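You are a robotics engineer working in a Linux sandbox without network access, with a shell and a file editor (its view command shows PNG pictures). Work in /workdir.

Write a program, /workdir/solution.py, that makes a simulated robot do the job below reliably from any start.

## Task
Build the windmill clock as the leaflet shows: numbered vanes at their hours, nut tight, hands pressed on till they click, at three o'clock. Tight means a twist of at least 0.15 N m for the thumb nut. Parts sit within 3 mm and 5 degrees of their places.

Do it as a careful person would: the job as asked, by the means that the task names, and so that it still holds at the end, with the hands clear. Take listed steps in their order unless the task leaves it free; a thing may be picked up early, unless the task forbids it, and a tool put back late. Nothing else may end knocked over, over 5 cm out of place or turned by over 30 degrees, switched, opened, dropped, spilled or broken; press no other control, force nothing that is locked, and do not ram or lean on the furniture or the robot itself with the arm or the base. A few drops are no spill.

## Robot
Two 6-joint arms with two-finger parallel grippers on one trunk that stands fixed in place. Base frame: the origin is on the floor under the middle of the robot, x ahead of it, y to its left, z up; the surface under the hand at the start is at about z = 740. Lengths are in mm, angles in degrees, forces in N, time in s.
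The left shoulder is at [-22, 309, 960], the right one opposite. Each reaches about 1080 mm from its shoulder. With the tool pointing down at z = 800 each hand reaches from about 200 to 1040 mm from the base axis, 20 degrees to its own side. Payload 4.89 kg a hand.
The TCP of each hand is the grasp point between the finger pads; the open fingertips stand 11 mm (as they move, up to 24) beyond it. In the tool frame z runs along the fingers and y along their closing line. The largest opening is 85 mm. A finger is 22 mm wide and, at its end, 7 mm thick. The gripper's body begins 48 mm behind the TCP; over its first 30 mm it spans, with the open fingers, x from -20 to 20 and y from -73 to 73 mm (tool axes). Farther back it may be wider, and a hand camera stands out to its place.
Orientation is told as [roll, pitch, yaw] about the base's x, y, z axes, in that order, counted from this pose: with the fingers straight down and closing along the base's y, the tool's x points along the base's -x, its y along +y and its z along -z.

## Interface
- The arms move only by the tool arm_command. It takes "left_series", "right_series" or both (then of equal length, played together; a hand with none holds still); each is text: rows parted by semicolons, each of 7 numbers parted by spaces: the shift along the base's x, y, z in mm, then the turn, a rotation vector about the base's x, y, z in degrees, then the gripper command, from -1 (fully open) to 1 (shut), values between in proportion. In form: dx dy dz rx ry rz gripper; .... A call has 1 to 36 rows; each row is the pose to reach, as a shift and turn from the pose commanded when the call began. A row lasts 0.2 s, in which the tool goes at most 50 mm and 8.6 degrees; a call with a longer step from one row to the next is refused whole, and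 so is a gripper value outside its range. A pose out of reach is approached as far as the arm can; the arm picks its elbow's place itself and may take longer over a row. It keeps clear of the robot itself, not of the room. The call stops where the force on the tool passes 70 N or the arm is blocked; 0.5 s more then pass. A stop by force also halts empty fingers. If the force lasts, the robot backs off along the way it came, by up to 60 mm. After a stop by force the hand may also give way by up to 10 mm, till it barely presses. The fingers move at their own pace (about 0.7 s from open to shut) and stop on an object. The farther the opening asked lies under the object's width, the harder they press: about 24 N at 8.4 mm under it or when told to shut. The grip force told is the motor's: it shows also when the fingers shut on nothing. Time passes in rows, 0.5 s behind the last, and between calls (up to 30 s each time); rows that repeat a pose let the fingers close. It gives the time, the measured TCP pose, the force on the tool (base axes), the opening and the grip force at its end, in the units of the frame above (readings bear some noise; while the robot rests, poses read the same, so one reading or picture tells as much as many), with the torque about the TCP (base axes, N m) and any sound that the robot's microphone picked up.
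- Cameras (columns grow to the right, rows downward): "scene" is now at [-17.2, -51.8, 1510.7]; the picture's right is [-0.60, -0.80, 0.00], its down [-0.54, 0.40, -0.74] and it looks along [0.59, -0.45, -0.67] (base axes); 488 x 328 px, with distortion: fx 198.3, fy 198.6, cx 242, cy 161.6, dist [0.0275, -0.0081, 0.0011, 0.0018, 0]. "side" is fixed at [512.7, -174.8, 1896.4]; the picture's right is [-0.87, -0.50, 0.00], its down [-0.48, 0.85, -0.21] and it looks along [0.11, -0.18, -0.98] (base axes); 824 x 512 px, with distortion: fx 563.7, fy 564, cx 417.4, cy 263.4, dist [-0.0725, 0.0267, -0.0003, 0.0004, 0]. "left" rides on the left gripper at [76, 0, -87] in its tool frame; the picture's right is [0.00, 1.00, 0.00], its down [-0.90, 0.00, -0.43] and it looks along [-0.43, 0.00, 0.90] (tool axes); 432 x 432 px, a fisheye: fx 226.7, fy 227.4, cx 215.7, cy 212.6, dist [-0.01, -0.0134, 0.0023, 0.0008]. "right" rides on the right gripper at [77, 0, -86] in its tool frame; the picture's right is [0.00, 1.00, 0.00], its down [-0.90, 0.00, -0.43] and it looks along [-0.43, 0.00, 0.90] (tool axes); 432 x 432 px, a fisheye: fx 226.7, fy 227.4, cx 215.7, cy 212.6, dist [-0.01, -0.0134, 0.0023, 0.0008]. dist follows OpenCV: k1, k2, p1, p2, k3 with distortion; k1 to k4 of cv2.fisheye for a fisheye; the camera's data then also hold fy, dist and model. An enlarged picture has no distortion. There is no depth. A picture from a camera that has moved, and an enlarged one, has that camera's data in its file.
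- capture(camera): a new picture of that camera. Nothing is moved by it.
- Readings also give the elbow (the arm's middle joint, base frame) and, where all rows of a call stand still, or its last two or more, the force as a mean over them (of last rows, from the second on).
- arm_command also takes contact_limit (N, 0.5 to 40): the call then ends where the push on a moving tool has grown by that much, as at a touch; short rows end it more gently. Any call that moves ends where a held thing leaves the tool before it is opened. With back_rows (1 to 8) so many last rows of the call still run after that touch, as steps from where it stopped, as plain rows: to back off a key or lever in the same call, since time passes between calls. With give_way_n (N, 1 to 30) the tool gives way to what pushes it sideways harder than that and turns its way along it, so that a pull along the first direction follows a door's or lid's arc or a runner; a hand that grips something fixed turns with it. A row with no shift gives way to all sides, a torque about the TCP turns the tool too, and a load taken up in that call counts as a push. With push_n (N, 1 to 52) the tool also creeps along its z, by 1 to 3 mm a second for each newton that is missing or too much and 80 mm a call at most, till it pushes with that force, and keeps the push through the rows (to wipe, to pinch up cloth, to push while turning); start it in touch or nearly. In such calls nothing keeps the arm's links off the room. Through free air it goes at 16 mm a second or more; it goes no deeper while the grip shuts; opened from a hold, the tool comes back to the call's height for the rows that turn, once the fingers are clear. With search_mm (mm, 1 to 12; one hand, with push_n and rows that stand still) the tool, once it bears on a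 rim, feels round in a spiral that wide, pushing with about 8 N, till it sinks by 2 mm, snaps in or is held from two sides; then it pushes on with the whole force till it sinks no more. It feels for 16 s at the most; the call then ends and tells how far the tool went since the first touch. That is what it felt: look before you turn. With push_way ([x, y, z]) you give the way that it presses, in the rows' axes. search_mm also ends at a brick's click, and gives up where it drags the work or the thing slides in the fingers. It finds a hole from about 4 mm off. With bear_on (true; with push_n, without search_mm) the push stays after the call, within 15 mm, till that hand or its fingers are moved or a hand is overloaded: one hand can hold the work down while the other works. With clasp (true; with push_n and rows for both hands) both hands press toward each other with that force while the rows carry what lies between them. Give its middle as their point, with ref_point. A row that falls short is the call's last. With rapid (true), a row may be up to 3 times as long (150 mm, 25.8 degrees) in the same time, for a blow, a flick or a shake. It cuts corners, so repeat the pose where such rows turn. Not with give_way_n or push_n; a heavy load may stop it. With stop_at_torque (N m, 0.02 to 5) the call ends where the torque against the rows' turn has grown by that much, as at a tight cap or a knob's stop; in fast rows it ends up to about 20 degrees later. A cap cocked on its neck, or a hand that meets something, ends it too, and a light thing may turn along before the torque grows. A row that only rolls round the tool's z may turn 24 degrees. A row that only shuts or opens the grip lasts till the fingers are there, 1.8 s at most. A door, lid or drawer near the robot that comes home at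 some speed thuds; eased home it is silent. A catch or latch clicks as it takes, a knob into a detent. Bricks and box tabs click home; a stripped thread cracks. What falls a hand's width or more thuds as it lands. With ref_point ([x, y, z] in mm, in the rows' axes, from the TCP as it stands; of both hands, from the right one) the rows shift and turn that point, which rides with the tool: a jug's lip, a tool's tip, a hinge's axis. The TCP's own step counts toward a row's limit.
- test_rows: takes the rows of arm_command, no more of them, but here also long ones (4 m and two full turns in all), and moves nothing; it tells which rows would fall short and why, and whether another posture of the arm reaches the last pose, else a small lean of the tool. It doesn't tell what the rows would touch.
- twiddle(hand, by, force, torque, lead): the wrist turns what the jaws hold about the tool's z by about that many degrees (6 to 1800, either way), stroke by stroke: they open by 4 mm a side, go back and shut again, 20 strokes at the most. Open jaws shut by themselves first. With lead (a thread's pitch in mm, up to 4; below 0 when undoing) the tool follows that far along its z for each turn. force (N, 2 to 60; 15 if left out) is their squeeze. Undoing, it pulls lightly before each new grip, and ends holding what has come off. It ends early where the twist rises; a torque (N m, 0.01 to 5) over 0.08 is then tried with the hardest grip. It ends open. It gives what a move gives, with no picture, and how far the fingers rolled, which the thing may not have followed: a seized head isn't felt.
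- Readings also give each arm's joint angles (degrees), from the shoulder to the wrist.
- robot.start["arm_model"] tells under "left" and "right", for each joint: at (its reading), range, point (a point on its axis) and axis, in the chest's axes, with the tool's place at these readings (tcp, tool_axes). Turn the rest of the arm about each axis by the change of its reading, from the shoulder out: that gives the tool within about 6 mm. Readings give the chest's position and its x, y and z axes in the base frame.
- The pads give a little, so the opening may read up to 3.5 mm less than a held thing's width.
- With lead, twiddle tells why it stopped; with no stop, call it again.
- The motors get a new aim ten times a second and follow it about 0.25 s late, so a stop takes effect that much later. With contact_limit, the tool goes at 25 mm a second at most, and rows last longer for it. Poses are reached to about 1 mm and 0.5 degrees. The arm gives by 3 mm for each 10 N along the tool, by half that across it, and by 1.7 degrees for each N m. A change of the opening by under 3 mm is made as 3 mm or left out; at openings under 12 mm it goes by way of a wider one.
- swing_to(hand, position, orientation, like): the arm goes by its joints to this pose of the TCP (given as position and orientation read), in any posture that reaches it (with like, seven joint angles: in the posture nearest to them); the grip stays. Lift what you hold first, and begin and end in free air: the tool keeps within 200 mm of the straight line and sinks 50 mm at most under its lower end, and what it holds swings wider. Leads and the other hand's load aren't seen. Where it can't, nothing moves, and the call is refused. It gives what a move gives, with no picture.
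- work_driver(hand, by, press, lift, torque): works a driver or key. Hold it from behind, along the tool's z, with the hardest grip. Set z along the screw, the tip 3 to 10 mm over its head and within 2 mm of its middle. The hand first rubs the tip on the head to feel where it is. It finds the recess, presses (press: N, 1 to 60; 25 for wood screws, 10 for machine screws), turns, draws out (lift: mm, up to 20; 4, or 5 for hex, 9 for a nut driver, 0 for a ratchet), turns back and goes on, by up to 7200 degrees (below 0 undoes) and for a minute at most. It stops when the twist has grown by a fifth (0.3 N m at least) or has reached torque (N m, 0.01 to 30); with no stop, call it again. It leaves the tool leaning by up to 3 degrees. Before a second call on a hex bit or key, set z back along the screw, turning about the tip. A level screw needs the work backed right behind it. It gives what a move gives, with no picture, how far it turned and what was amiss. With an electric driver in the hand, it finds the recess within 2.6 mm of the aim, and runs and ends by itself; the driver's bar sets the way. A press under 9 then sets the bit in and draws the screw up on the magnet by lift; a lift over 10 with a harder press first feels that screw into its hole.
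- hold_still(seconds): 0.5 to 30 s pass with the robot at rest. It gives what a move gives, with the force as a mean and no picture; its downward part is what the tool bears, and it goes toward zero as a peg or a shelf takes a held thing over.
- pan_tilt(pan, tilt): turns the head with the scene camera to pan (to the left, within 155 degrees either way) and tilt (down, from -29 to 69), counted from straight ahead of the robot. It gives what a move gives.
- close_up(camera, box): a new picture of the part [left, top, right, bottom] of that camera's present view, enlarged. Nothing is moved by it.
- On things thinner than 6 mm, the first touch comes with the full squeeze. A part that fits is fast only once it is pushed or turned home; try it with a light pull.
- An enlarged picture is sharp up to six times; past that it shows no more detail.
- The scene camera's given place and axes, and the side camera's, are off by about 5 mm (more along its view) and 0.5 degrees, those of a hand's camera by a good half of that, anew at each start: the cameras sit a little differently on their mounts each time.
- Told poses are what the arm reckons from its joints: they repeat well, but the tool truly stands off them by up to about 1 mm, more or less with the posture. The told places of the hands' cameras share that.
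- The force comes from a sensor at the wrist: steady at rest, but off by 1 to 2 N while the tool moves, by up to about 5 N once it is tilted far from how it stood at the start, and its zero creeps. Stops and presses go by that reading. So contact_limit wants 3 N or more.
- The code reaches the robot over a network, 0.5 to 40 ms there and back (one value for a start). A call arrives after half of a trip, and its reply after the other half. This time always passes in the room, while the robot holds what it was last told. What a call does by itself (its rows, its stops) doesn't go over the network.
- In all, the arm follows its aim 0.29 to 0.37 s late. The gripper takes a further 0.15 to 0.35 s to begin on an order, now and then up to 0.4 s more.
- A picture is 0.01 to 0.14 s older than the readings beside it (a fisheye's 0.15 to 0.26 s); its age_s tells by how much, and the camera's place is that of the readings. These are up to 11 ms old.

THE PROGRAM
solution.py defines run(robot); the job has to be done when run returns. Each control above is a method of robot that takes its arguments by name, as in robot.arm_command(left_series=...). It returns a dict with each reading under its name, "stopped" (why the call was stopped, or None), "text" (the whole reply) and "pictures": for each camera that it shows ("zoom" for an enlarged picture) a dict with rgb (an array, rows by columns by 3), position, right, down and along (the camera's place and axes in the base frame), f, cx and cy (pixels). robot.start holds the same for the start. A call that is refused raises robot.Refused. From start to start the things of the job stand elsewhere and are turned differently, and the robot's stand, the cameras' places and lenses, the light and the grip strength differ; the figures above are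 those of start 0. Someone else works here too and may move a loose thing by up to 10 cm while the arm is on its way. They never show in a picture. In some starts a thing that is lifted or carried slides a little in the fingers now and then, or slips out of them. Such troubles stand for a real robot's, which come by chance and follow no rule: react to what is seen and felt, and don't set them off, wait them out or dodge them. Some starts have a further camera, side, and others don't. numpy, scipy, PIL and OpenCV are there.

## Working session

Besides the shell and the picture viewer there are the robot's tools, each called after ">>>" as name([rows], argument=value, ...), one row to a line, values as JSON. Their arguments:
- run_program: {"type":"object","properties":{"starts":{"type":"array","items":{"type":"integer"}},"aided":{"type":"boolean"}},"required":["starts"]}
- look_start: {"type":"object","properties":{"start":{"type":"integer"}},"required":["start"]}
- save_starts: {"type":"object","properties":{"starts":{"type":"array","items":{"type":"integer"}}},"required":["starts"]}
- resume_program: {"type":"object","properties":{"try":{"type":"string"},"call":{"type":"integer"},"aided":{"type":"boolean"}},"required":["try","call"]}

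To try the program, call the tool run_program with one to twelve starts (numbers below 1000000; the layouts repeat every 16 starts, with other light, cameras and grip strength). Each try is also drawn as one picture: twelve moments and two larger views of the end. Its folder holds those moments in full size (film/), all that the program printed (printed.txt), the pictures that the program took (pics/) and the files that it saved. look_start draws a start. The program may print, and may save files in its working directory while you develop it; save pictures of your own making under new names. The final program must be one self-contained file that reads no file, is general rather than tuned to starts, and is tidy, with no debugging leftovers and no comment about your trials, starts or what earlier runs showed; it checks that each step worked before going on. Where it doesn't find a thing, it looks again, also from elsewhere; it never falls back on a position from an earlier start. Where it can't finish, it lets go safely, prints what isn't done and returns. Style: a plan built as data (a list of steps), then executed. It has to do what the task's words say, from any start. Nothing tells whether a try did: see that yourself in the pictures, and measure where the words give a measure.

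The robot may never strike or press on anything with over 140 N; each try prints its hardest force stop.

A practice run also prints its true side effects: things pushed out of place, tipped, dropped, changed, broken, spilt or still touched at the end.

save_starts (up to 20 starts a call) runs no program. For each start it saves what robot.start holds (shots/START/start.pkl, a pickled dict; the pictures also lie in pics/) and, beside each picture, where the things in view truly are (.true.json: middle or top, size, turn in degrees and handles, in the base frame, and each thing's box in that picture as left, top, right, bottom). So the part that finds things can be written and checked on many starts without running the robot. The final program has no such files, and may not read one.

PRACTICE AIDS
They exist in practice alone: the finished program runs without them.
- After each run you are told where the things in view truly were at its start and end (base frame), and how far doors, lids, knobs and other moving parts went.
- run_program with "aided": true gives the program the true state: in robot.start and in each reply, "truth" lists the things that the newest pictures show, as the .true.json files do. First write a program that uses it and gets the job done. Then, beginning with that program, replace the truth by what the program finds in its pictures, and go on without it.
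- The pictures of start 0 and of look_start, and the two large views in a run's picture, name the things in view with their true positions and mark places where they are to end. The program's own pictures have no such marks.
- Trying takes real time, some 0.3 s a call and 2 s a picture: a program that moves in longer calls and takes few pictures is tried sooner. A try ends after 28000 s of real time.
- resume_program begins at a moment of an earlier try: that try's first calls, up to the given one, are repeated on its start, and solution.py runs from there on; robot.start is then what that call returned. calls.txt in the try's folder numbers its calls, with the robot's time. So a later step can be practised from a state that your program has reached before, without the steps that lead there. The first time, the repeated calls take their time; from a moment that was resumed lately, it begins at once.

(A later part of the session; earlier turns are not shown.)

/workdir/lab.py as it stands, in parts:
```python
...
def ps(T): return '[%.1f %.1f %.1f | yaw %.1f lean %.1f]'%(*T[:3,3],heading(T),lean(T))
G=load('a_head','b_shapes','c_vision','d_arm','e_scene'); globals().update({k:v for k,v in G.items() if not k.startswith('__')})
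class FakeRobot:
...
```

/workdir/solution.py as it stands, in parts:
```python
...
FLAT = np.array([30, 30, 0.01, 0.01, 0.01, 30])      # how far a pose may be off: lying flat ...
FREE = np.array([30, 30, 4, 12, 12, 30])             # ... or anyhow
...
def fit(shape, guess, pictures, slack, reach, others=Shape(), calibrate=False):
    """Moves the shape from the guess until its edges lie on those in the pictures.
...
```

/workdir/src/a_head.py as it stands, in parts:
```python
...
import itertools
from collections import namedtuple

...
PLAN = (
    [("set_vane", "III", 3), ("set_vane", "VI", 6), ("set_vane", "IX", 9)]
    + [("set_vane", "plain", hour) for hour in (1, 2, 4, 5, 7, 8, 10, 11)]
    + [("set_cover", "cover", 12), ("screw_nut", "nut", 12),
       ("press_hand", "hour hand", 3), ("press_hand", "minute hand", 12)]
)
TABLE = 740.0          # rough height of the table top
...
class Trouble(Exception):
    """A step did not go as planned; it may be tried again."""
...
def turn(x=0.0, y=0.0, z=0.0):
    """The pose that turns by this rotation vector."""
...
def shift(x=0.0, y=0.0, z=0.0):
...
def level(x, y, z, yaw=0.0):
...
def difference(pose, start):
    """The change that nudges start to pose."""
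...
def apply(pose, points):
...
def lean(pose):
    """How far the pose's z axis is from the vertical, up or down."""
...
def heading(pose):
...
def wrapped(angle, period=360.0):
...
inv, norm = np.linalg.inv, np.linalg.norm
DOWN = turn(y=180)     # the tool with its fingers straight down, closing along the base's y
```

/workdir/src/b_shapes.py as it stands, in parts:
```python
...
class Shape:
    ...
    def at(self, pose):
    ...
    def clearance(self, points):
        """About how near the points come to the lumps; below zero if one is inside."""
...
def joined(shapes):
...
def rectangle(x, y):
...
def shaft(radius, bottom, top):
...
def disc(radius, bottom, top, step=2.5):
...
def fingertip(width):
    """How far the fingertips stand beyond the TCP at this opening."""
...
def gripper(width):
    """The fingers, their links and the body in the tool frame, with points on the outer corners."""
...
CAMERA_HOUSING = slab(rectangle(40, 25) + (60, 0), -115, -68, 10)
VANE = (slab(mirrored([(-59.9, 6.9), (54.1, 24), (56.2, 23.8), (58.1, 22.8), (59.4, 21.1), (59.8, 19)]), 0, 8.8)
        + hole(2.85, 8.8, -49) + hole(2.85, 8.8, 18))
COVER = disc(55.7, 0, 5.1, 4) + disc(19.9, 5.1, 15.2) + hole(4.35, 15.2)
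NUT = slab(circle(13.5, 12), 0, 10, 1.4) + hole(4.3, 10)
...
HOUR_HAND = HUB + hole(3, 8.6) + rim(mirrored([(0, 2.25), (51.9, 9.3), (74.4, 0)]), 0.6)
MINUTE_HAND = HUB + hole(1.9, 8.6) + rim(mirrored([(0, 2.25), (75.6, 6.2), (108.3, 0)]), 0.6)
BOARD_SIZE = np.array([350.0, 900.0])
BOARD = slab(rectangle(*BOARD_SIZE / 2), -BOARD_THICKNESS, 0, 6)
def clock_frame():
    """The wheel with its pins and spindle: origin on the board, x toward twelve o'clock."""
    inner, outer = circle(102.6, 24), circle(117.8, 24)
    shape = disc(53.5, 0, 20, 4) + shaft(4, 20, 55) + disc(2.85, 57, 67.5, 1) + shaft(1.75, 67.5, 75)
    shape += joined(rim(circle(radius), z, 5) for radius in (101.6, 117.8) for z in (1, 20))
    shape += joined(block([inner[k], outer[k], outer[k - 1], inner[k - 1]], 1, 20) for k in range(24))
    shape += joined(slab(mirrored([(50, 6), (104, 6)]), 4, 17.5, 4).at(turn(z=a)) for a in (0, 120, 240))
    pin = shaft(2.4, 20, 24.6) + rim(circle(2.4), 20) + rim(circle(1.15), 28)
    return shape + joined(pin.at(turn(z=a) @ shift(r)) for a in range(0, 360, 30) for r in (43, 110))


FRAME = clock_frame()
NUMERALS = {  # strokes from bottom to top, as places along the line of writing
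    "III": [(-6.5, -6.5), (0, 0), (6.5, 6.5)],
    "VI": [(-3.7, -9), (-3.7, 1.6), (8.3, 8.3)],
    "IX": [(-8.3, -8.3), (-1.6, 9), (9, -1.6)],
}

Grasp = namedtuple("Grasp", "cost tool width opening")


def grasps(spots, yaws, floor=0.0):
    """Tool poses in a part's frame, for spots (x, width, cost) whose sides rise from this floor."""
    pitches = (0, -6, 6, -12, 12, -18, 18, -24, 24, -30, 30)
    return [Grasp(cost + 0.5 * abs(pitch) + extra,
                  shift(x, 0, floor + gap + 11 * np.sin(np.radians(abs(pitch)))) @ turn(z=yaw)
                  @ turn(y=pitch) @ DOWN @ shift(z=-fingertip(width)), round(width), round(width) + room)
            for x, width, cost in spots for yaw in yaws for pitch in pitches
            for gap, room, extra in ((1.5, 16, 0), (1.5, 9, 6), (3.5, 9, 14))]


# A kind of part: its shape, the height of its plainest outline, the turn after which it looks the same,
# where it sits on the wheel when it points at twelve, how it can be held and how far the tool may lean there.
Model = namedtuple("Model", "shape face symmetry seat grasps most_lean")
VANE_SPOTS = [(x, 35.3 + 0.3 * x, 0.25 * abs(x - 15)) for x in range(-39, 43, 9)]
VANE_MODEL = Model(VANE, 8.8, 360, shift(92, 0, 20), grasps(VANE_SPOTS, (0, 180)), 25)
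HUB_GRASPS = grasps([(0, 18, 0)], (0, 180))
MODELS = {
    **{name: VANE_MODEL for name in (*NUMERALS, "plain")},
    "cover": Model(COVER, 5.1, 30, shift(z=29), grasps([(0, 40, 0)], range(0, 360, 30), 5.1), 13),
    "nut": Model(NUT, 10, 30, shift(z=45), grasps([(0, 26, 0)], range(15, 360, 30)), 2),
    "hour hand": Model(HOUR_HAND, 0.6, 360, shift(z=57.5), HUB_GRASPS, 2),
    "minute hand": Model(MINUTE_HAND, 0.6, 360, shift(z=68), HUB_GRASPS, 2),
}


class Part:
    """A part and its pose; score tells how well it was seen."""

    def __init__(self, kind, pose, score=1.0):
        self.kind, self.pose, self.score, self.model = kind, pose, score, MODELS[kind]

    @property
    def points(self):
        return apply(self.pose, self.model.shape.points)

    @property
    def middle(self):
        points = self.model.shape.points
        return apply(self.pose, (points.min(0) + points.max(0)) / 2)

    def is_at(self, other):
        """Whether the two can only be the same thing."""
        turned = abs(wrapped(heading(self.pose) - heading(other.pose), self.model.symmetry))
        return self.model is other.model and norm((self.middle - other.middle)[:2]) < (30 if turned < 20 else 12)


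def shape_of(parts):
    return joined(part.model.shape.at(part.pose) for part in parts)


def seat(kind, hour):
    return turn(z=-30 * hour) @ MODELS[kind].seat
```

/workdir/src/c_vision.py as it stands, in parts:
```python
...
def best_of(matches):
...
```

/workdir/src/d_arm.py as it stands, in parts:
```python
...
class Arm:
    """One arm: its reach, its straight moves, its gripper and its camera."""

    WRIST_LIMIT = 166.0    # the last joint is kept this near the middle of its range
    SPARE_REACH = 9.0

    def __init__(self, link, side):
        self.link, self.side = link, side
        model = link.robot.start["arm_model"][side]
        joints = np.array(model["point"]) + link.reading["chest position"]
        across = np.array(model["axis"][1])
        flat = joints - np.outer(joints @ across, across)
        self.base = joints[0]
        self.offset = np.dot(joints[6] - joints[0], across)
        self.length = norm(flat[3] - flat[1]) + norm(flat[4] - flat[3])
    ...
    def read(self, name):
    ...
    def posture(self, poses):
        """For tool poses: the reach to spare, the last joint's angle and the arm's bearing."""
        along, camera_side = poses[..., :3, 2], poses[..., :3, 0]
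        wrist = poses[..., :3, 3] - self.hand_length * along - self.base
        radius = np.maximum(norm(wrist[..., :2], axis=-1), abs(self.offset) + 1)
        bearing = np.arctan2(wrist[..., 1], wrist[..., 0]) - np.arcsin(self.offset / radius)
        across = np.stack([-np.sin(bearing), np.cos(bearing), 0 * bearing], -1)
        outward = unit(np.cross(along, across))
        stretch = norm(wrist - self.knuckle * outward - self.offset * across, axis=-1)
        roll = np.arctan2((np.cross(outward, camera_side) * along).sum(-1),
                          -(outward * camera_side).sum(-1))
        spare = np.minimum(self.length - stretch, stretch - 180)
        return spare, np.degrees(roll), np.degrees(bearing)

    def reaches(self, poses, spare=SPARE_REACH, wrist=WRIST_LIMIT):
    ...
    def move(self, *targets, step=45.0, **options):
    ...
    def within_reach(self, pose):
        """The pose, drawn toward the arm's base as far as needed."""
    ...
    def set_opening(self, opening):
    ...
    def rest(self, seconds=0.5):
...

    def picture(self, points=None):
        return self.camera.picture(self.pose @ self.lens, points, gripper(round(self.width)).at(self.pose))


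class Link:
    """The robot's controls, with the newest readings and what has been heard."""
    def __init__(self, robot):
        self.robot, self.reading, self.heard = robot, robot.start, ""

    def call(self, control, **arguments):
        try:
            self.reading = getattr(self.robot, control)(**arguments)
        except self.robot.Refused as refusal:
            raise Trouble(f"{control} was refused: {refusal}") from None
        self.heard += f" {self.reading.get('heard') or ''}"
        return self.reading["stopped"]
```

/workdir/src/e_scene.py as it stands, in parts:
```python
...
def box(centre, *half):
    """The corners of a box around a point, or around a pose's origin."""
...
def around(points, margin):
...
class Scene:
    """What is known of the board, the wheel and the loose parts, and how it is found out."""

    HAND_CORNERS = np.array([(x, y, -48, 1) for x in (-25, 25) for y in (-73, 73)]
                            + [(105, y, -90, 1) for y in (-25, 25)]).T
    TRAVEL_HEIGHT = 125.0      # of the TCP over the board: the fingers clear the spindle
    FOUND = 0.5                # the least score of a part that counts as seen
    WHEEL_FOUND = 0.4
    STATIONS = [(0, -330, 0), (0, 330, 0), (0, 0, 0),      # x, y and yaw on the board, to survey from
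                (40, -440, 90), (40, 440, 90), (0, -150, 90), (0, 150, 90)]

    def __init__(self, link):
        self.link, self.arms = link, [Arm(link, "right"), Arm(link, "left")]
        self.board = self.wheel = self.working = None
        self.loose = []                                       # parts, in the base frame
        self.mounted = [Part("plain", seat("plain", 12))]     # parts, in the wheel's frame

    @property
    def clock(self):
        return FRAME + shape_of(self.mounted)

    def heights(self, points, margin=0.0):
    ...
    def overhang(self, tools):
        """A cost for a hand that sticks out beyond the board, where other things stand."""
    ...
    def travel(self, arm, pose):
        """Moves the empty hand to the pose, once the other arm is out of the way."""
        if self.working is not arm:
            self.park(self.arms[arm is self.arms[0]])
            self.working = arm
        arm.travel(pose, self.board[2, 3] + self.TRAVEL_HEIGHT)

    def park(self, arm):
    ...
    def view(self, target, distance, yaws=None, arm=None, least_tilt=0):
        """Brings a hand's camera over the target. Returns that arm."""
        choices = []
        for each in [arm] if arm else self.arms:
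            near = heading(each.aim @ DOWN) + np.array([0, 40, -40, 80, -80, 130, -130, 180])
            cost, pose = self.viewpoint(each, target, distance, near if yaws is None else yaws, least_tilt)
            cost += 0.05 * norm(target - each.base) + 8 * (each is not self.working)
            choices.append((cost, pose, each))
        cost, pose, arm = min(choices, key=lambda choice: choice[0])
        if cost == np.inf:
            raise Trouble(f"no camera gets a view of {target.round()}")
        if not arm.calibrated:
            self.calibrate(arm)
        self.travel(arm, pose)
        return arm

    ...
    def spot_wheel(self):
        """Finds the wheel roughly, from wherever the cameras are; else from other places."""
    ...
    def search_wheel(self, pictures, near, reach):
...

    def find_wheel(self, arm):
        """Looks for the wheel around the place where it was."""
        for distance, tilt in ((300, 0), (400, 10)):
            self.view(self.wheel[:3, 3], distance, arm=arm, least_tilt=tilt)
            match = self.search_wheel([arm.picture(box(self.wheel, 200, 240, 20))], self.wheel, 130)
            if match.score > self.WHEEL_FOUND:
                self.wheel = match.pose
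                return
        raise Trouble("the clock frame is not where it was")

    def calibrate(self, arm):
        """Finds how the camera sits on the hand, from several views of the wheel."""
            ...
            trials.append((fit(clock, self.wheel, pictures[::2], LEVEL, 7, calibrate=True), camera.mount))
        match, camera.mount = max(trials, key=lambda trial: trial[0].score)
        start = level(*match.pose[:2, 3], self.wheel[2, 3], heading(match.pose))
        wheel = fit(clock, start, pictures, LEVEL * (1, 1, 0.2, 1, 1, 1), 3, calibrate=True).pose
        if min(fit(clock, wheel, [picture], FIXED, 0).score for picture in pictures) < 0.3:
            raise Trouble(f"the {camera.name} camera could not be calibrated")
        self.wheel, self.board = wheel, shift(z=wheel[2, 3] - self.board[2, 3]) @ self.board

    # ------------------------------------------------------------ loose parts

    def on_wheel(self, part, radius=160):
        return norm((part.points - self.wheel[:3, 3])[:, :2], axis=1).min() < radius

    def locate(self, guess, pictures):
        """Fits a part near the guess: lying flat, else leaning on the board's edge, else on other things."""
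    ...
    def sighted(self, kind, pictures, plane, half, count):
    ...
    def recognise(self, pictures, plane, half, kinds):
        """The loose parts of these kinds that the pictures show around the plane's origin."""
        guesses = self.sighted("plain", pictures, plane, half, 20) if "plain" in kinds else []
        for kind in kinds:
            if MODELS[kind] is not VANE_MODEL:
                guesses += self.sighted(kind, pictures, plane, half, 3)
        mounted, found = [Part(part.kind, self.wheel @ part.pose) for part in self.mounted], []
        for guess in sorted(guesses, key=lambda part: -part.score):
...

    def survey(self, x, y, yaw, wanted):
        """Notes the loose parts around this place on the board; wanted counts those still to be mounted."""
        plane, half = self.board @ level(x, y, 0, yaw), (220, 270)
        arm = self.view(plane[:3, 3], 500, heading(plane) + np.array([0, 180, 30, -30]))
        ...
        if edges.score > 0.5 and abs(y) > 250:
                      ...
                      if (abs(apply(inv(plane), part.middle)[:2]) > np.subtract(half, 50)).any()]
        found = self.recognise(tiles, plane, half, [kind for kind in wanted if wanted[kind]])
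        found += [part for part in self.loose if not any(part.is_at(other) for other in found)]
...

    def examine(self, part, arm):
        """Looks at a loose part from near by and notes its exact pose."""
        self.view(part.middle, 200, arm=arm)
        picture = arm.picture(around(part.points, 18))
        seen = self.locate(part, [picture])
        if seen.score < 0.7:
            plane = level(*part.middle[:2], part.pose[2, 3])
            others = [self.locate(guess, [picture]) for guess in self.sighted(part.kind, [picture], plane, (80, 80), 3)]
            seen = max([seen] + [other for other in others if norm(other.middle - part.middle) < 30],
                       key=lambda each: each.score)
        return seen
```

View /workdir/tmp/a.png

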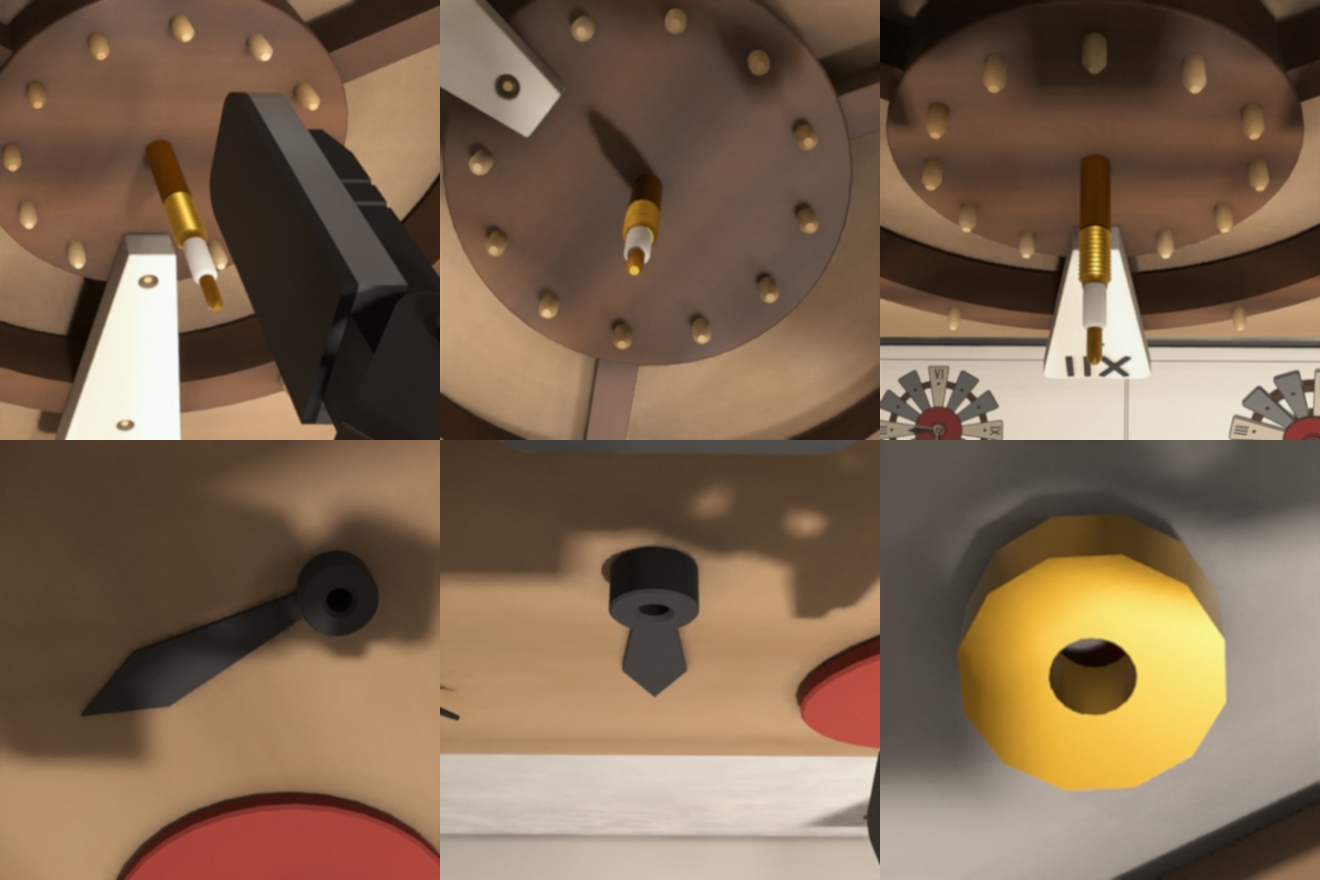

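```bash
cd /workdir && python3 - <<'E'
import re
p='src/b_shapes.py'; s=open(p).read()
old=s[s.index('Grasp = namedtuple'):s.index('class Part:')]
new='''Grasp = namedtuple("Grasp", "cost tool width opening")


def grasps(spots, yaws, floor=0.0):
    """Tool poses in a part's frame, for spots (x, width, cost) whose sides rise from this floor."""
    return [Grasp(cost + 0.3 * abs(pitch) + extra,
                  shift(x, 0, floor + gap + 11 * np.sin(np.radians(abs(pitch)))) @ turn(z=yaw)
                  @ turn(y=pitch) @ DOWN @ shift(z=-fingertip(width)), round(width), round(width) + room)
            for x, width, cost in spots for yaw in yaws for pitch in range(-30, 67, 6)
            for gap, room, extra in ((1.5, 16, 0), (1.5, 9, 6), (3, 9, 12), (4.5, 9, 24))]


class Model:
    """A kind of part.

    face is the height of its plainest outline and symmetry the turn after which it looks the same.
    seat is where it sits on the wheel when it points at twelve, hover the height at which it is lined up
    with the seat, and most_lean how far the tool may lean there.
    """

    def __init__(self, shape, face, symmetry, seat, hover, most_lean, grasps):
        self.shape, self.face, self.symmetry = shape, face, symmetry
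        self.seat, self.rise, self.most_lean = seat, hover - seat[2, 3], most_lean
        self.grasps = grasps
        self.costs, self.tools = np.array([g.cost for g in grasps]), np.array([g.tool for g in grasps])


VANE_SPOTS = [(x, 35.3 + 0.3 * x, 0.25 * abs(x - 15)) for x in range(-39, 43, 9)]
VANE_MODEL = Model(VANE, 8.8, 360, shift(92, 0, 20), 38, 25, grasps(VANE_SPOTS, (0, 180)))
HUB_GRASPS = grasps([(0, 18, 0)], (0, 180))
MODELS = {
    **{name: VANE_MODEL for name in (*NUMERALS, "plain")},
    "cover": Model(COVER, 5.1, 30, shift(z=29), 82, 13, grasps([(0, 40, 0)], range(0, 360, 30), 5.1)),
    "nut": Model(NUT, 10, 30, shift(z=44.2), 82, 2, grasps([(0, 26, 0)], range(15, 360, 30))),
    "hour hand": Model(HOUR_HAND, 0.6, 360, shift(z=57.5), 82, 2, HUB_GRASPS),
    "minute hand": Model(MINUTE_HAND, 0.6, 360, shift(z=68), 82, 2, HUB_GRASPS),
}


'''
s=s.replace(old,new)
s=s.replace("shape = disc(53.5, 0, 20, 4) + shaft(4, 20, 55) + disc(2.85, 57, 67.5, 1) + shaft(1.75, 67.5, 75)",
 "shape = disc(53.5, 0, 20, 4) + shaft(4, 20, 55) + disc(2.85, 57, 67.5, 1) + shaft(1.75, 67.5, SPINDLE_TOP)")
s=s.replace("BOARD_SIZE = np.array","SPINDLE_TOP = 75.0\nBOARD_SIZE = np.array")
open(p,'w').write(s)

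p='src/e_scene.py'; s=open(p).read()
old=s[s.index('    def examine(self'):]
new='''    def examine(self, part, arm):
        """Looks at a loose part from the hand over it. Returns it as it is now, or None if it is gone."""
        pictures = [arm.picture(around(part.points, 18))]
        seen = self.locate(part, pictures)
        if seen.score < 0.7:
            plane = level(*part.middle[:2], part.pose[2, 3])
            others = [self.locate(guess, pictures) for guess in self.sighted(part.kind, pictures, plane, (80, 80), 3)]
            seen = max([seen] + [other for other in others if norm(other.middle - part.middle) < 30],
                       key=lambda each: each.score)
        self.loose.remove(part)
        if seen.score < self.FOUND:
            self.leads.append(part.middle)
            return None
        self.loose = [other for other in self.loose if not other.is_at(seen)] + [seen]
        return seen

    def find(self, kind):
        """Follows the leads, then searches the whole board, until a loose part of this kind is known."""
        while self.leads:
            self.survey(*apply(inv(self.board), self.leads.pop())[:2], 0)
        for station in self.STATIONS:
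            if any(part.kind == kind for part in self.loose):
                return
            self.survey(*station)
        if not any(part.kind == kind for part in self.loose):
            raise Trouble(f"no {kind} is to be seen")
'''
s=s.replace(old,new)
s=s.replace('''    def survey(self, x, y, yaw, wanted):
        """Notes the loose parts around this place on the board; wanted counts those still to be mounted."""
''','''    def survey(self, x, y, yaw):
        """Notes the loose parts around this place on the board."""
        wanted = Counter(kind for _, kind, hour in PLAN if (kind, hour) not in self.mounted)
''')
s=s.replace("found = self.recognise(tiles, plane, half, [kind for kind in wanted if wanted[kind]])","found = self.recognise(tiles, plane, half, list(wanted))")
s=s.replace('''        self.loose = []                                       # parts, in the base frame
        self.mounted = [Part("plain", seat("plain", 12))]     # parts, in the wheel's frame

    @property
    def clock(self):
        return FRAME + shape_of(self.mounted)
''','''        self.mounted = [("plain", 12)]     # kinds and hours; the vane for twelve comes mounted
        self.loose = []
        self.leads = []                    # places at which a part went missing

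    @property
    def clock(self):
        return FRAME + joined(MODELS[kind].shape.at(seat(kind, hour)) for kind, hour in self.mounted)
''')
s=s.replace("mounted, found = [Part(part.kind, self.wheel @ part.pose) for part in self.mounted], []",
            "mounted, found = [Part(kind, self.wheel @ seat(kind, hour)) for kind, hour in self.mounted], []")
s=s.replace('''guesses = self.sighted("plain", pictures, plane, half, 20) if "plain" in kinds else []
        for kind in kinds:''','''vanes = any(MODELS[kind] is VANE_MODEL for kind in kinds)
        guesses = self.sighted("plain", pictures, plane, half, 20) if vanes else []
        for kind in kinds:''')
s=s.replace('''    HAND_CORNERS = np.array([(x, y, -48, 1) for x in (-25, 25) for y in (-73, 73)]
                            + [(105, y, -90, 1) for y in (-25, 25)]).T''','''    HAND_CORNERS = np.array([(x, y, z, 1) for x, y in rectangle(25, 73) for z in (-48, -240)]
                            + [(105, y, -90, 1) for y in (-25, 25)]).T''')
s=s.replace("    FOUND = 0.5   ","    FOUND = 0.55  ")
open(p,'w').write(s)
p='src/b_shapes.py'; s=open(p).read()
s=s.replace('''def shape_of(parts):
    return joined(part.model.shape.at(part.pose) for part in parts)


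''','')
open(p,'w').write(s)
p='src/a_head.py'; s=open(p).read()
s=s.replace("from collections import namedtuple","from collections import Counter, namedtuple")
open(p,'w').write(s)
E
cat > src/f_planner.py <<'E'


# ---------------------------------------------------------------- how to hold and where to put

RELEASE = 9            # the fingers open by this much to let a part go


def cheapest(costs, allowed):
    """The index of the least finite cost that is allowed, or None."""
    for flat in np.argsort(costs, axis=None)[:np.isfinite(costs).sum()]:
        index = np.unravel_index(flat, costs.shape)
        if allowed(*index):
            return index
    return None


class Planner:
    """Chooses parts, arms and grasps, places to set a part down, and the way there."""

    RELAY = 70.0       # the cost of setting a part down on its way and taking it anew
    LIFT = 35.0

    def __init__(self, scene):
        self.scene = scene
        self.failures = []     # tool poses at which a grasp went wrong

    def obstacles(self, but=None):
        scene = self.scene
        clock = apply(scene.wheel, np.vstack([scene.clock.points, (0, 0, SPINDLE_TOP)]))
        return np.vstack([clock] + [part.points for part in scene.loose if part is not but])

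    def efforts(self, tools, lift):
        """What the tool poses cost each arm; infinite if they, or the poses lift higher, are out of reach."""
        cost = self.scene.overhang(tools) + 0.2 * lean(tools)
        return np.array([np.where(arm.reaches(tools) & arm.reaches(shift(z=lift) @ tools), cost, np.inf)
                         for arm in self.scene.arms])

    def is_clear(self, tool, widths, obstacles):
        """Whether the hand keeps off the obstacles and the ground at these openings."""
        near = apply(inv(tool), obstacles[norm(obstacles - tool[:3, 3], axis=1) < 170])
        return (CAMERA_HOUSING.clearance(near) > 8
                and self.scene.heights(apply(tool, CAMERA_HOUSING.points), 10).min() > 15
                and all(self.scene.heights(apply(tool, gripper(width).points), 1.5).min() > -0.3
                        and gripper(width).clearance(near) > 1.0 for width in widths))

    def seats(self, kind, hour):
        """The poses in which the part is at its place."""
        return np.array([self.scene.wheel @ seat(kind, hour) @ turn(z=yaw)
                         for yaw in range(0, 360, MODELS[kind].symmetry)])

    def seating(self, kind, hour, tools):
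        """The tool poses at the seats for these tools in the part's frame, and their costs by arm."""
        poses = self.seats(kind, hour)[:, None] @ tools
        costs = self.efforts(poses, MODELS[kind].rise)
        return poses, np.where(lean(poses) <= MODELS[kind].most_lean, costs, np.inf)

    def choose(self, kind, hour):
        """The part, arm and grasp that are best for this place, and its seat, or None if it needs a relay."""
        scene, model = self.scene, MODELS[kind]
        parts = [part for part in scene.loose if part.kind == kind]
        picks = np.array([part.pose for part in parts])[:, None] @ model.tools
        puts, put_costs = self.seating(kind, hour, model.tools)
        costs = self.efforts(picks, self.LIFT) + model.costs
        costs += np.array([6 * (arm is not scene.working) for arm in scene.arms])[:, None, None]
        costs += np.array([0.02 * norm(part.middle - puts[0, 0, :3, 3]) - 100 * scene.on_wheel(part, 120)
                           for part in parts])[:, None]
        for failed in self.failures:
            costs += 12 * (norm((picks - failed)[..., :3, :] * (40, 40, 40, 1), axis=(-2, -1)) < 14)
        costs = costs[:, :, None] + np.insert(put_costs, len(puts), self.RELAY, axis=1)[:, None]
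        obstacles = [self.obstacles(but=part) for part in parts]

        @functools.lru_cache(None)
        def can_pick(p, g):
            return self.is_clear(picks[p, g], (model.grasps[g].width, model.grasps[g].opening), obstacles[p])

        def allowed(_, p, s, g):
            width = model.grasps[g].width
            return can_pick(p, g) and (s == len(puts) or self.is_clear(puts[s, g], [width + RELEASE], obstacles[p]))

        choice = cheapest(costs, allowed)
        if choice is None:
            raise Trouble(f"no {kind} can be grasped where it lies")
        a, p, s, g = choice
        return parts[p], scene.arms[a], model.grasps[g], s < len(puts)

    def best_seat(self, load, hour):
        """The seat that the arm comes to most easily with its load."""
        _, costs = self.seating(load.kind, hour, inv(load.hold)[None])
        seats = self.seats(load.kind, hour)
        turns = [abs(wrapped(heading(each) - heading(load.pose))) for each in seats]
        return seats[np.argmin(costs[self.scene.arms.index(load.arm), :, 0].clip(0, 1e3) + 0.02 * np.array(turns))]

    def free_spot(self, load, hour):
        """A free place on the board where the load can be set down, and taken anew for its seat."""
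        scene, model = self.scene, MODELS[load.kind]
        middle = Part(load.kind, np.eye(4)).middle * (1, 1, 0)
        spots = np.array([level(x, y, 0, yaw) @ shift(*-middle) for x in range(-140, 141, 20)
                          for y in range(-420, 421, 20) for yaw in range(0, 360, 30)])
        outlines = model.shape.points[::4] @ spots[:, :2, :3].transpose(0, 2, 1) + spots[:, None, :2, 3]
        costs = self.efforts(scene.board @ spots @ inv(load.hold), self.LIFT)[scene.arms.index(load.arm)]
        usable = np.isfinite(costs) & (abs(outlines) < BOARD_SIZE / 2 - 8).all(axis=(1, 2))
        obstacles = apply(inv(scene.board), self.obstacles())[:, :2]
        room = KDTree(obstacles).query(outlines[usable], distance_upper_bound=30)[0].min(1).clip(0, 30)
        spots, costs = scene.board @ spots[usable][room > 8], (costs[usable] + 2 * (30 - room))[room > 8]
        costs += 0.02 * norm(spots[:, :3, 3] - load.pose[:3, 3], axis=1)
        plain = model.costs < 12
        seating = self.seating(load.kind, hour, model.tools[plain])[1].min(1) + model.costs[plain]
        onward = self.efforts(spots[:, None] @ model.tools[plain], self.LIFT) + seating[:, None]
        width, obstacles = round(load.arm.width), self.obstacles()
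        choice = cheapest(costs + onward.min(axis=(0, 2), initial=2 * self.RELAY),
                          lambda k: self.is_clear(spots[k] @ shift(z=2) @ inv(load.hold), [width + RELEASE], obstacles))
        if choice is None:
            raise Trouble(f"there is no room to set the {load.kind} down")
        return spots[choice]

    def route(self, load, target):
        """Tool poses up to the target that keep the load low, yet clear of all that it passes over."""
        arm, obstacles = load.arm, self.obstacles()
        tree = KDTree(obstacles[:, :2])
        moving = np.vstack([apply(load.hold, MODELS[load.kind].shape.points[::2]),
                            gripper(round(arm.width)).points[::2], CAMERA_HOUSING.points])
        line, lifts = [arm.aim] + arm.line(arm.aim, target, 25), []
        for pose in line:
            points = apply(pose, moving)
            floors = [obstacles[near, 2].max(initial=self.scene.board[2, 3] + 10)
                      for near in tree.query_ball_point(points[:, :2], 26)]
            lifts.append(pose[2, 3] + max((np.array(floors) + 9 - points[:, 2]).max(), 0))
        heights = [max(lifts[max(k - 1, 0):k + 2]) for k in range(len(line))]
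        return [arm.within_reach(shift(z=z - pose[2, 3]) @ pose) for pose, z in zip(line, heights)] + [target]
E
cat > src/g_job.py <<'E'


# ---------------------------------------------------------------- the work

class Load:
    """A part in an arm's fingers; hold is its pose in the tool frame."""

    def __init__(self, arm, kind, hold):
        self.arm, self.kind, self.hold, self.width = arm, kind, hold, arm.width

    @property
    def pose(self):
        return self.arm.pose @ self.hold

    @property
    def is_lost(self):
        return self.arm.width < 0.55 * self.width


class Job:
    """The steps of the plan and the moves that they are made of."""

    STANDOFF = 45.0    # the hand looks at a part from this far before its grasp

    def __init__(self, robot):
        self.link = Link(robot)
        self.scene = Scene(self.link)
        self.planner = Planner(self.scene)
        self.load = None

    # ------------------------------------------------------------ taking and carrying

    def approach(self, kind, hour):
        """Brings open fingers over a part of this kind, until it is seen to lie as was thought."""
        for _ in range(6):
            self.scene.find(kind)
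            part, arm, grasp, direct = self.planner.choose(kind, hour)
            if not arm.calibrated:
                self.scene.calibrate(arm)
            arm.opening = grasp.opening
            self.scene.travel(arm, arm.within_reach(part.pose @ grasp.tool @ shift(z=-self.STANDOFF)))
            seen = self.scene.examine(part, arm)
            if seen and seen.kind == kind and abs(difference(seen.pose, part.pose)).max() < 2.5:
                return seen, arm, grasp, direct
        raise Trouble(f"the {kind} is not seen well enough to be grasped")

    def take(self, kind, hour):
        """Picks up a part of this kind. Tells whether the grasp is fit for its seat."""
        part, arm, grasp, direct = self.approach(kind, hour)
        tool = part.pose @ grasp.tool
        arm.move(tool @ shift(z=-24))
        arm.move(tool, step=5, contact_limit=7)
        if norm(difference(tool, arm.pose)[:3]) < 3:
            arm.set_opening(0)
        if abs(arm.width - grasp.width) > 4:
            self.planner.failures.append(tool)
            arm.set_opening(grasp.opening)
            arm.move(arm.within_reach(tool @ shift(z=-self.STANDOFF)))
            raise Trouble(f"the fingers did not get hold of the {kind}")
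        self.scene.loose.remove(part)
        self.load = Load(arm, kind, inv(arm.pose) @ part.pose)
        return direct

    def carry(self, pose):
        """Brings the load to this pose."""
        load = self.load
        if load.arm.move(*self.planner.route(load, pose @ inv(load.hold))) or load.is_lost:
            raise Trouble(f"the {load.kind} slipped or met something on its way")

    def measure_load(self, also=np.empty((0, 3))):
        """Finds how the load sits in the fingers. Returns the picture, which also shows these points."""
        load, shape = self.load, MODELS[self.load.kind].shape
        points = apply(load.pose, shape.points)
        pictures = [load.arm.picture(np.vstack([around(points, 8), also]))]
        match = fit(shape, load.pose, pictures, FLAT, 5)
        if match.score < 0.8:
            slid = [load.arm.pose @ shift(x, 0, z) @ turn(y=pitch) @ load.hold
                    for x in (0, -8, 8) for z in (0, 4) for pitch in (0, -12, 12)]
            other = best_of(fit(shape, guess, pictures, FREE, 5) for guess in slid)
            match = other if other.score > match.score + 0.06 else match
        if match.score < 0.45:
            raise Trouble(f"the {load.kind} is not seen in the fingers")
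        load.hold = inv(load.arm.pose) @ match.pose
        return pictures

    def let_go(self):
        """Opens the fingers and draws back. Returns the part as it should lie now."""
        load, self.load = self.load, None
        part, arm = Part(load.kind, load.pose), load.arm
        arm.set_opening(max(arm.width, load.width) + RELEASE)
        arm.move(arm.aim @ shift(z=-15), arm.within_reach(arm.aim @ shift(z=-self.STANDOFF)))
        return part

    def set_down(self, hour):
        """Lays the load on a free place of the board."""
        arm, spot = self.load.arm, self.planner.free_spot(self.load, hour)
        self.carry(shift(z=20) @ spot)
        arm.move(shift(z=-3) @ spot @ inv(self.load.hold), step=4, contact_limit=5)
        self.scene.loose.append(self.let_go())

    # ------------------------------------------------------------ seating

    def bring(self, kind, hour):
        """Fetches a part and lines it up over its seat. Returns the seat in the wheel's frame."""
        for _ in range(4):
            if self.take(kind, hour):
                goal = inv(self.scene.wheel) @ self.planner.best_seat(self.load, hour)
                self.carry(self.scene.wheel @ shift(z=MODELS[kind].rise) @ goal)
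                self.line_up(goal)
                return goal
            self.set_down(hour)
        raise Trouble(f"the {kind} cannot be brought to its place")

    def line_up(self, goal):
        """Holds the load right over its seat, by pictures that show both."""
        scene, load, model = self.scene, self.load, MODELS[self.load.kind]
        for _ in range(4):
            load.arm.rest()
            pictures = self.measure_load(box(scene.wheel @ shift(z=20), 60, 60, 0))
            wheel = fit(scene.clock, scene.wheel, pictures, FLAT, 5, model.shape.at(load.pose))
            if wheel.score < scene.WHEEL_FOUND:
                raise Trouble("the wheel is not where it was")
            scene.wheel = wheel.pose
            tool = scene.wheel @ shift(z=model.rise) @ goal @ inv(load.hold)
            if not load.arm.reaches(tool, 2, 174) or lean(tool) > model.most_lean + 4:
                raise Trouble(f"the {load.kind} sits askew in the fingers")
            if abs(difference(tool, load.arm.pose)).max() < 1.5:
                return
            load.arm.move(tool)
        raise Trouble(f"the {load.kind} does not stay in line with its place")

    def lower(self, goal, force):
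        """Lowers the load on to its seat until it bears. Returns how high over the seat it is."""
        load, seated = self.load, self.scene.wheel @ goal
        tool = seated @ inv(load.hold)
        load.arm.move(shift(z=load.pose[2, 3] - seated[2, 3] - 1) @ tool, shift(z=-1.5) @ tool,
                      step=3, contact_limit=force)
        if load.is_lost:
            raise Trouble(f"the {load.kind} slipped out of the fingers")
        return load.pose[2, 3] - seated[2, 3]

    def settle(self, goal, leeway):
        """Lowers the load to within the leeway of its seat, lining it up anew if it catches."""
        for _ in range(3):
            if self.lower(goal, 9) < leeway:
                return
            self.load.arm.move(self.scene.wheel @ shift(z=MODELS[self.load.kind].rise) @ goal @ inv(self.load.hold))
            self.line_up(goal)
        raise Trouble(f"the {self.load.kind} does not go down on its place")

    def release(self, hour):
        """Lets go of the load and notes it as mounted if it is seen on its seat."""
        scene, arm = self.scene, self.load.arm
        part = self.let_go()
        arm.rest()
        pictures = [arm.picture(np.vstack([around(part.points, 10), box(scene.wheel @ shift(z=20), 60, 60, 0)]))]
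        if not scene.is_seated(part.kind, hour, pictures):
            scene.loose.append(part)
            raise Trouble(f"the {part.kind} does not sit on its place")
        scene.mounted.append((part.kind, hour))

    # ------------------------------------------------------------ the steps

    def set_vane(self, kind, hour):
        self.settle(self.bring(kind, hour), 6.0)
        self.release(hour)

    def set_cover(self, kind, hour):
        self.settle(self.bring(kind, hour), 12.0)
        self.release(hour)

    def screw_nut(self, kind, hour):
        self.bring(kind, hour)
        raise SystemExit

    def recover(self, hour):
        """Frees the hand after a step went wrong, and takes a fresh look at the wheel."""
        if self.load and self.load.is_lost:
            self.scene.leads.append(self.let_go().middle)
        elif self.load:
            self.set_down(hour)
        self.scene.find_wheel(None)

    def work(self):
        scene = self.scene
        scene.spot_wheel()
        for station in scene.STATIONS[:2]:
            scene.survey(*station)
        for step, kind, hour in PLAN:
            for attempt in range(6):
                try:
                    if attempt:
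                        self.recover(hour)
                    getattr(self, step)(kind, hour)
                    break
                except Trouble as trouble:
                    print(f"{kind} at {hour}: {trouble}")
            else:
                return
E
python3 - <<'E'
p='/workdir/src/e_scene.py'; s=open(p).read()
s=s.replace('''    # ------------------------------------------------------------ loose parts
''','''    def is_seated(self, kind, hour, pictures):
        """Whether the pictures show this part on its seat; the wheel's pose is taken from them anew."""
        model, place = MODELS[kind], seat(kind, hour)
        wheel = fit(self.clock, self.wheel, pictures, FLAT, 5, model.shape.at(self.wheel @ place))
        if wheel.score < self.WHEEL_FOUND:
            return False
        self.wheel = wheel.pose
        flat, free = (fit(model.shape, self.wheel @ place, pictures, slack, 3) for slack in (FLAT, FREE))
        seen = free if free.score > flat.score + 0.06 else flat
        off = abs(difference(seen.pose, self.wheel @ place))
        return seen.score > self.FOUND and (off < (2, 2, 2, 2.5, 2.5, 3 if model.symmetry == 360 else 99)).all()

    # ------------------------------------------------------------ loose parts
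''')
s=s.replace('''            self.view(self.wheel[:3, 3], distance, arm=arm, least_tilt=tilt)
            match = self.search_wheel([arm.picture(''','''            viewer = self.view(self.wheel[:3, 3], distance, arm=arm, least_tilt=tilt)
            match = self.search_wheel([viewer.picture(''')
s=s.replace("    def find_wheel(self, arm):","    def find_wheel(self, arm=None):")
s=s.replace('''        self.travel(arm, pose)
        return arm''','''        self.travel(arm, pose)
        return arm''')
s=s.replace('''        arm.travel(pose, self.board[2, 3] + self.TRAVEL_HEIGHT)
''','''        arm.travel(pose, self.board[2, 3] + self.TRAVEL_HEIGHT)
''')
open(p,'w').write(s)
E
grep -n "rest\|hold_still" src/*.py
```

```text
src/d_arm.py:113:    def rest(self, seconds=0.5):
src/d_arm.py:114:        self.link.call("hold_still", seconds=seconds)
src/e_scene.py:181:        def resting(pose, height=0):
src/e_scene.py:197:                  (FREE, [guess.pose] + [resting(pose) for pose in tilted(8, 20, 35)])]
src/e_scene.py:199:            stages.append((FREE, [resting(pose, h) for pose in [flat] + tilted(15) for h in (10, 20, 32, 50)]))
src/g_job.py:118:            load.arm.rest()
src/g_job.py:155:        arm.rest()
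```

```bash
cd /workdir && python3 - <<'E'
p='src/d_arm.py'; s=open(p).read()
s=s.replace('''    def rest(self, seconds=0.5):
        self.link.call("hold_still", seconds=seconds)

    def picture(self, points=None):
''','''    def picture(self, points=None):
        if self.link.last != "hold_still":
            self.link.call("hold_still", seconds=0.5)
''')
s=s.replace('''self.robot, self.reading, self.heard = robot, robot.start, ""''','''self.robot, self.reading, self.last, self.heard = robot, robot.start, None, ""''')
s=s.replace('''        self.heard += f" {self''','''        self.last = control
        self.heard += f" {self''')
open(p,'w').write(s)
p='src/g_job.py'; s=open(p).read()
s=s.replace("            load.arm.rest()\n","").replace("        arm.rest()\n","")
s=s.replace("find_wheel(None)","find_wheel()")
open(p,'w').write(s)
s=open('lab.py').read()
s=s.replace("G=load('a_head','b_shapes','c_vision','d_arm','e_scene')","G=load('a_head','b_shapes','c_vision','d_arm','e_scene','f_planner','g_job')")
open('lab.py','w').write(s)
E
cat > tmp/p1.py <<'E'
from lab import *
L=pickle.load(open('tmp/layouts.pkl','rb'))
for n in L:
    parts,wheel,board=L[n]
    J=Job(FakeRobot(n)); S=J.scene; S.wheel,S.board=wheel,board; S.loose=[Part(k,p) for k,p in parts]
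    out=[]; t0=time.time()
    for step,kind,hour in PLAN:
        try:
            part,arm,g,direct=J.planner.choose(kind,hour)
        except Trouble as e:
            out.append(f'{kind}{hour}:NONE'); continue
        S.working=arm; S.loose.remove(part)
        s=f'{kind[:3]}{hour}:{arm.side[0]} x{(g.tool@shift(z=fingertip(g.width)))[0,3]:.0f} p{lean(g.tool):.0f} c{g.cost:.0f}'
        if not direct:
            class A: pass
            type(arm).pose=property(lambda s:s._p); type(arm).width=property(lambda s:s._w)
            arm._p=part.pose@g.tool; arm._w=g.width
            t1=time.time()
            try:
                spot=J.planner.free_spot(Load(arm,kind,inv(g.tool)),hour)
                S.loose.append(Part(kind,spot)); part,arm,g,direct=J.planner.choose(kind,hour); S.loose.remove(part)
                s+=f' RELAY{ps(inv(board)@spot)} {time.time()-t1:.1f}s {arm.side[0]} p{lean(g.tool):.0f} {direct}'
            except Trouble as e: s+=' RELAY '+str(e)
            G2=load('a_head','b_shapes','c_vision','d_arm'); type(arm).pose=G2['Arm'].pose; type(arm).width=G2['Arm'].width
        S.mounted.append((kind,hour)); out.append(s)
    print(n,ps(wheel),'%.1fs'%(time.time()-t0),' | '.join(out))
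E
python3 < tmp/p1.py
```

```text
1 [834.6 -14.3 748.7 | yaw 0.4 lean 0.0] 0.2s III3:l x-21 p6 c11 | VI6:r x15 p0 c0 | IX9:l x15 p0 c0 | pla1:r x24 p12 c6 | pla2:r x15 p0 c0 | pla4:l x15 p0 c0 | pla5:l x15 p0 c0 | pla7:l x15 p0 c0 | pla8:l x15 p0 c0 | pla10:l x15 p0 c0 | pla11:l x24 p18 c8 | cov12:r x0 p0 c0 | nut12:r x0 p0 c12 | hou3:r x0 p0 c0 | min12:r x0 p0 c0
10 [650.2 -459.6 749.9 | yaw -45.7 lean 0.0] 1.1s III3:r x15 p0 c0 | VI6:r x15 p0 c0 | IX9:r x15 p0 c0 | pla1:r x15 p0 c0 | pla2:r x15 p0 c0 | pla4:r x15 p0 c0 | pla5:r x15 p0 c0 | pla7:r x15 p0 c0 | pla8:r x15 p0 c0 | pla10:r x15 p24 c7 | pla11:r x15 p24 c7 RELAY[-19.9 400.0 0.0 | yaw 0.0 lean 0.0] 0.7s r p0 True | cov12:r x0 p0 c0 | nut12:r x0 p0 c0 | hou3:r x0 p0 c0 | min12:r x0 p0 c0
2 [785.2 35.2 749.4 | yaw 0.1 lean 0.0] 0.7s III3:l x15 p0 c0 | VI6:l x24 p0 c2 | IX9:l x15 p0 c0 | pla1:l x15 p6 c2 | pla2:l x15 p6 c2 | pla4:l x15 p0 c0 | pla5:l x15 p0 c0 | pla7:l x15 p0 c0 | pla8:l x15 p0 c0 | pla10:r x24 p12 c6 | pla11:l x15 p66 c44 RELAY[100.0 380.0 0.0 | yaw 60.0 lean 0.0] 0.4s l p0 True | cov12:r x0 p0 c0 | nut12:r x0 p0 c0 | hou3:r x0 p0 c0 | minute hand12:NONE
5 [834.3 34.2 749.4 | yaw -0.0 lean 0.0] 0.4s III3:l x15 p6 c2 | VI6:r x15 p0 c0 | IX9:l x15 p0 c0 | pla1:l x15 p18 c17 | pla2:r x15 p0 c0 | pla4:l x15 p0 c0 | pla5:l x15 p0 c0 | pla7:l x15 p0 c0 | pla8:l x15 p0 c0 | pla10:l x15 p0 c0 | pla11:l x24 p12 c6 | cov12:r x0 p0 c0 | nut12:r x0 p0 c0 | hou3:r x0 p0 c0 | minute hand12:NONE
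6 [835.3 -14.5 749.9 | yaw -0.2 lean 0.0] 1.2s III3:l x15 p0 c0 RELAY[-100.0 160.0 0.0 | yaw 180.0 lean 0.0] 0.2s r p0 True | VI6:r x15 p0 c0 | IX9:l x15 p0 c0 | pla1:r x24 p12 c6 | pla2:r x15 p0 c0 | pla4:l x15 p0 c0 | pla5:l x15 p0 c0 | pla7:l x15 p0 c0 | pla8:l x15 p0 c0 | pla10:l x24 p6 c4 | pla11:l x-21 p18 c26 RELAY[100.1 400.0 0.0 | yaw -0.0 lean 0.0] 0.6s l p18 True | cov12:r x0 p0 c0 | nut12:r x0 p0 c0 | hou3:r x0 p0 c0 | minute hand12:NONE
7 [835.9 -15.0 748.7 | yaw -0.1 lean 0.0] 0.5s III3:l x15 p0 c0 RELAY[-100.1 160.0 0.0 | yaw 180.0 lean 0.0] 0.2s r p0 True | VI6:r x15 p0 c0 | IX9:l x15 p0 c0 | pla1:r x24 p12 c6 | pla2:r x15 p0 c0 | pla4:l x15 p0 c0 | pla5:l x15 p0 c0 | pla7:l x15 p0 c0 | pla8:l x15 p0 c0 | pla10:l x15 p0 c0 | pla11:l x24 p18 c8 | cov12:r x0 p0 c0 | nut12:r x0 p0 c0 | hou3:r x0 p0 c0 | min12:r x0 p0 c0
9 [834.6 35.1 749.6 | yaw 0.1 lean 0.0] 0.3s III3:l x15 p6 c2 | VI6:r x15 p0 c0 | IX9:l x15 p0 c0 | pla1:l x15 p18 c17 | pla2:r x15 p0 c0 | pla4:l x15 p0 c0 | pla5:l x15 p0 c0 | pla7:l x15 p0 c0 | pla8:l x15 p0 c0 | pla10:l x15 p0 c0 | pla11:l x15 p6 c2 | cov12:r x0 p6 c2 | nut12:r x0 p0 c0 | hou3:r x0 p0 c0 | min12:r x0 p0 c0
```

```bash
cd /workdir && python3 - <<'E'
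p='src/b_shapes.py'; s=open(p).read()
old=s[s.index('def grasps('):s.index('class Model:')]
new='''def grasps(spots):
    """Tool poses in a part's frame, for spots (pose at the foot of the sides to be gripped, width, cost)."""
    return [Grasp(cost + 0.3 * abs(pitch) + extra,
                  spot @ shift(z=gap + 11 * np.sin(np.radians(abs(pitch)))) @ turn(y=pitch) @ DOWN
                  @ shift(z=-fingertip(width)), round(width), round(width) + room)
            for spot, width, cost in spots for pitch in range(-30, 61, 6)
            for gap, room, extra in ((1.5, 16, 0), (1.5, 9, 6), (3, 9, 12), (4.5, 9, 24))]


'''
s=s.replace(old,new)
old=s[s.index('VANE_SPOTS = '):s.index('class Part:')]
new='''YAWS = range(0, 360, 30)
VANE_MODEL = Model(VANE, 8.8, 360, shift(92, 0, 20), 38, 25, grasps(
    (level(x, 0, 0, yaw), 35.3 + 0.3 * x, 0.25 * abs(x - 15)) for x in range(-39, 43, 9) for yaw in (0, 180)))
HUB_GRASPS = grasps((turn(z=yaw) @ shift(x, 0, 1.5 * bool(yaw % 180)), 18, 8 * bool(yaw % 180) + 2 * abs(x))
                    for yaw in YAWS for x in (0, -4, 4))
MODELS = {
    **{name: VANE_MODEL for name in (*NUMERALS, "plain")},
    "cover": Model(COVER, 5.1, 30, shift(z=29), 82, 13, grasps((level(0, 0, 5.1, yaw), 40, 0) for yaw in YAWS)),
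    "nut": Model(NUT, 10, 30, shift(z=44.2), 82, 2, grasps((turn(z=yaw + 15), 26, 0) for yaw in YAWS)),
    "hour hand": Model(HOUR_HAND, 0.6, 360, shift(z=57.5), 82, 2, HUB_GRASPS),
    "minute hand": Model(MINUTE_HAND, 0.6, 360, shift(z=68), 82, 2, HUB_GRASPS),
}


'''
s=s.replace(old,new)
open(p,'w').write(s)
p='src/d_arm.py'; s=open(p).read()
s=s.replace('''        stretch = norm(wrist - self.knuckle * outward - self.offset * across, axis=-1)
''','''        knuckle = wrist - self.knuckle * outward - self.offset * across
        stretch = norm(knuckle, axis=-1)
''')
s=s.replace('''        spare = np.minimum(self.length - stretch, stretch - 180)
''','''        height = np.minimum(wrist[..., 2], knuckle[..., 2]) + self.base[2]
        spare = np.min([self.length - stretch, stretch - 180, height - self.LOWEST_WRIST], axis=0)
''')
s=s.replace('''    SPARE_REACH = 9.0
''','''    SPARE_REACH = 9.0
    LOWEST_WRIST = TABLE + 120
''')
open(p,'w').write(s)
E
python3 < tmp/p1.py | tr '|' '\n' | grep -v "p0 c0 $\|p6\|p12" | tr '\n' '|'; python3 - <<'E'
import sys; sys.path.insert(0,'/workdir')
from lab import *
r=FakeRobot(0); m=r.start['arm_model']['right']; print({k:np.round(v,1).tolist() for k,v in m.items()})
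a=Arm(Link(r),'right'); print(a.base,a.offset,a.length,a.knuckle,a.hand_length)
L=pickle.load(open('/workdir/tmp/layouts.pkl','rb'))
for n in (2,5,6,10):
    print(n,[(k,ps(inv(L[n][2])@p),p[:3,2].round(2)) for k,p in L[n][0] if lean(p)>2 or p[2,3]<745])
E
```

```text
1 [834.6 -14.3 748.7 | pla11:l x24 p18 c8 | nut12:r x0 p0 c12 | min12:r x0 p0 c0|10 [650.2 -459.6 749.9 | pla10:r x15 p24 c7 | pla11:r x15 p24 c7 RELAY[-19.9 400.0 0.0 | yaw 0.0 lean 0.0] 0.9s r p0 True | min12:r x0 p0 c0|2 [785.2 35.2 749.4 | VI6:l x24 p0 c2 | plain11:NONE | min12:r x-0 p0 c16|5 [834.3 34.2 749.4 | pla1:l x15 p18 c17 | min12:r x0 p0 c8|6 [835.3 -14.5 749.9 | yaw -0.2 lean 0.0] 2.2s III3:l x15 p0 c0 RELAY[-100.0 160.0 0.0 | yaw 180.0 lean 0.0] 0.3s r p0 True | pla11:l x-21 p18 c26 RELAY[100.1 400.0 0.0 | yaw -0.0 lean 0.0] 0.7s l p18 True | min12:r x0 p18 c13 RELAY[20.0 -429.5 0.0 | yaw 90.0 lean 0.0] 0.4s r p0 True|7 [835.9 -15.0 748.7 | yaw -0.1 lean 0.0] 0.6s III3:l x15 p0 c0 RELAY[-100.1 160.0 0.0 | yaw 180.0 lean 0.0] 0.3s r p0 True | pla11:l x24 p18 c8 | min12:r x0 p0 c0|9 [834.6 35.1 749.6 | pla1:l x15 p18 c17 | min12:r x0 p0 c0|Traceback (most recent call last):
  File "<stdin>", line 3, in <module>
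    return _wrapfunc(a, 'round', decimals=decimals, out=out)
    return _wrapit(obj, method, *args, **kwds)
    result = getattr(arr, method)(*args, **kwds)
numpy._core._exceptions._UFuncOutputCastingError: Cannot cast ufunc 'multiply' output from dtype('float64') to dtype('bool') with casting rule 'same_kind'
```

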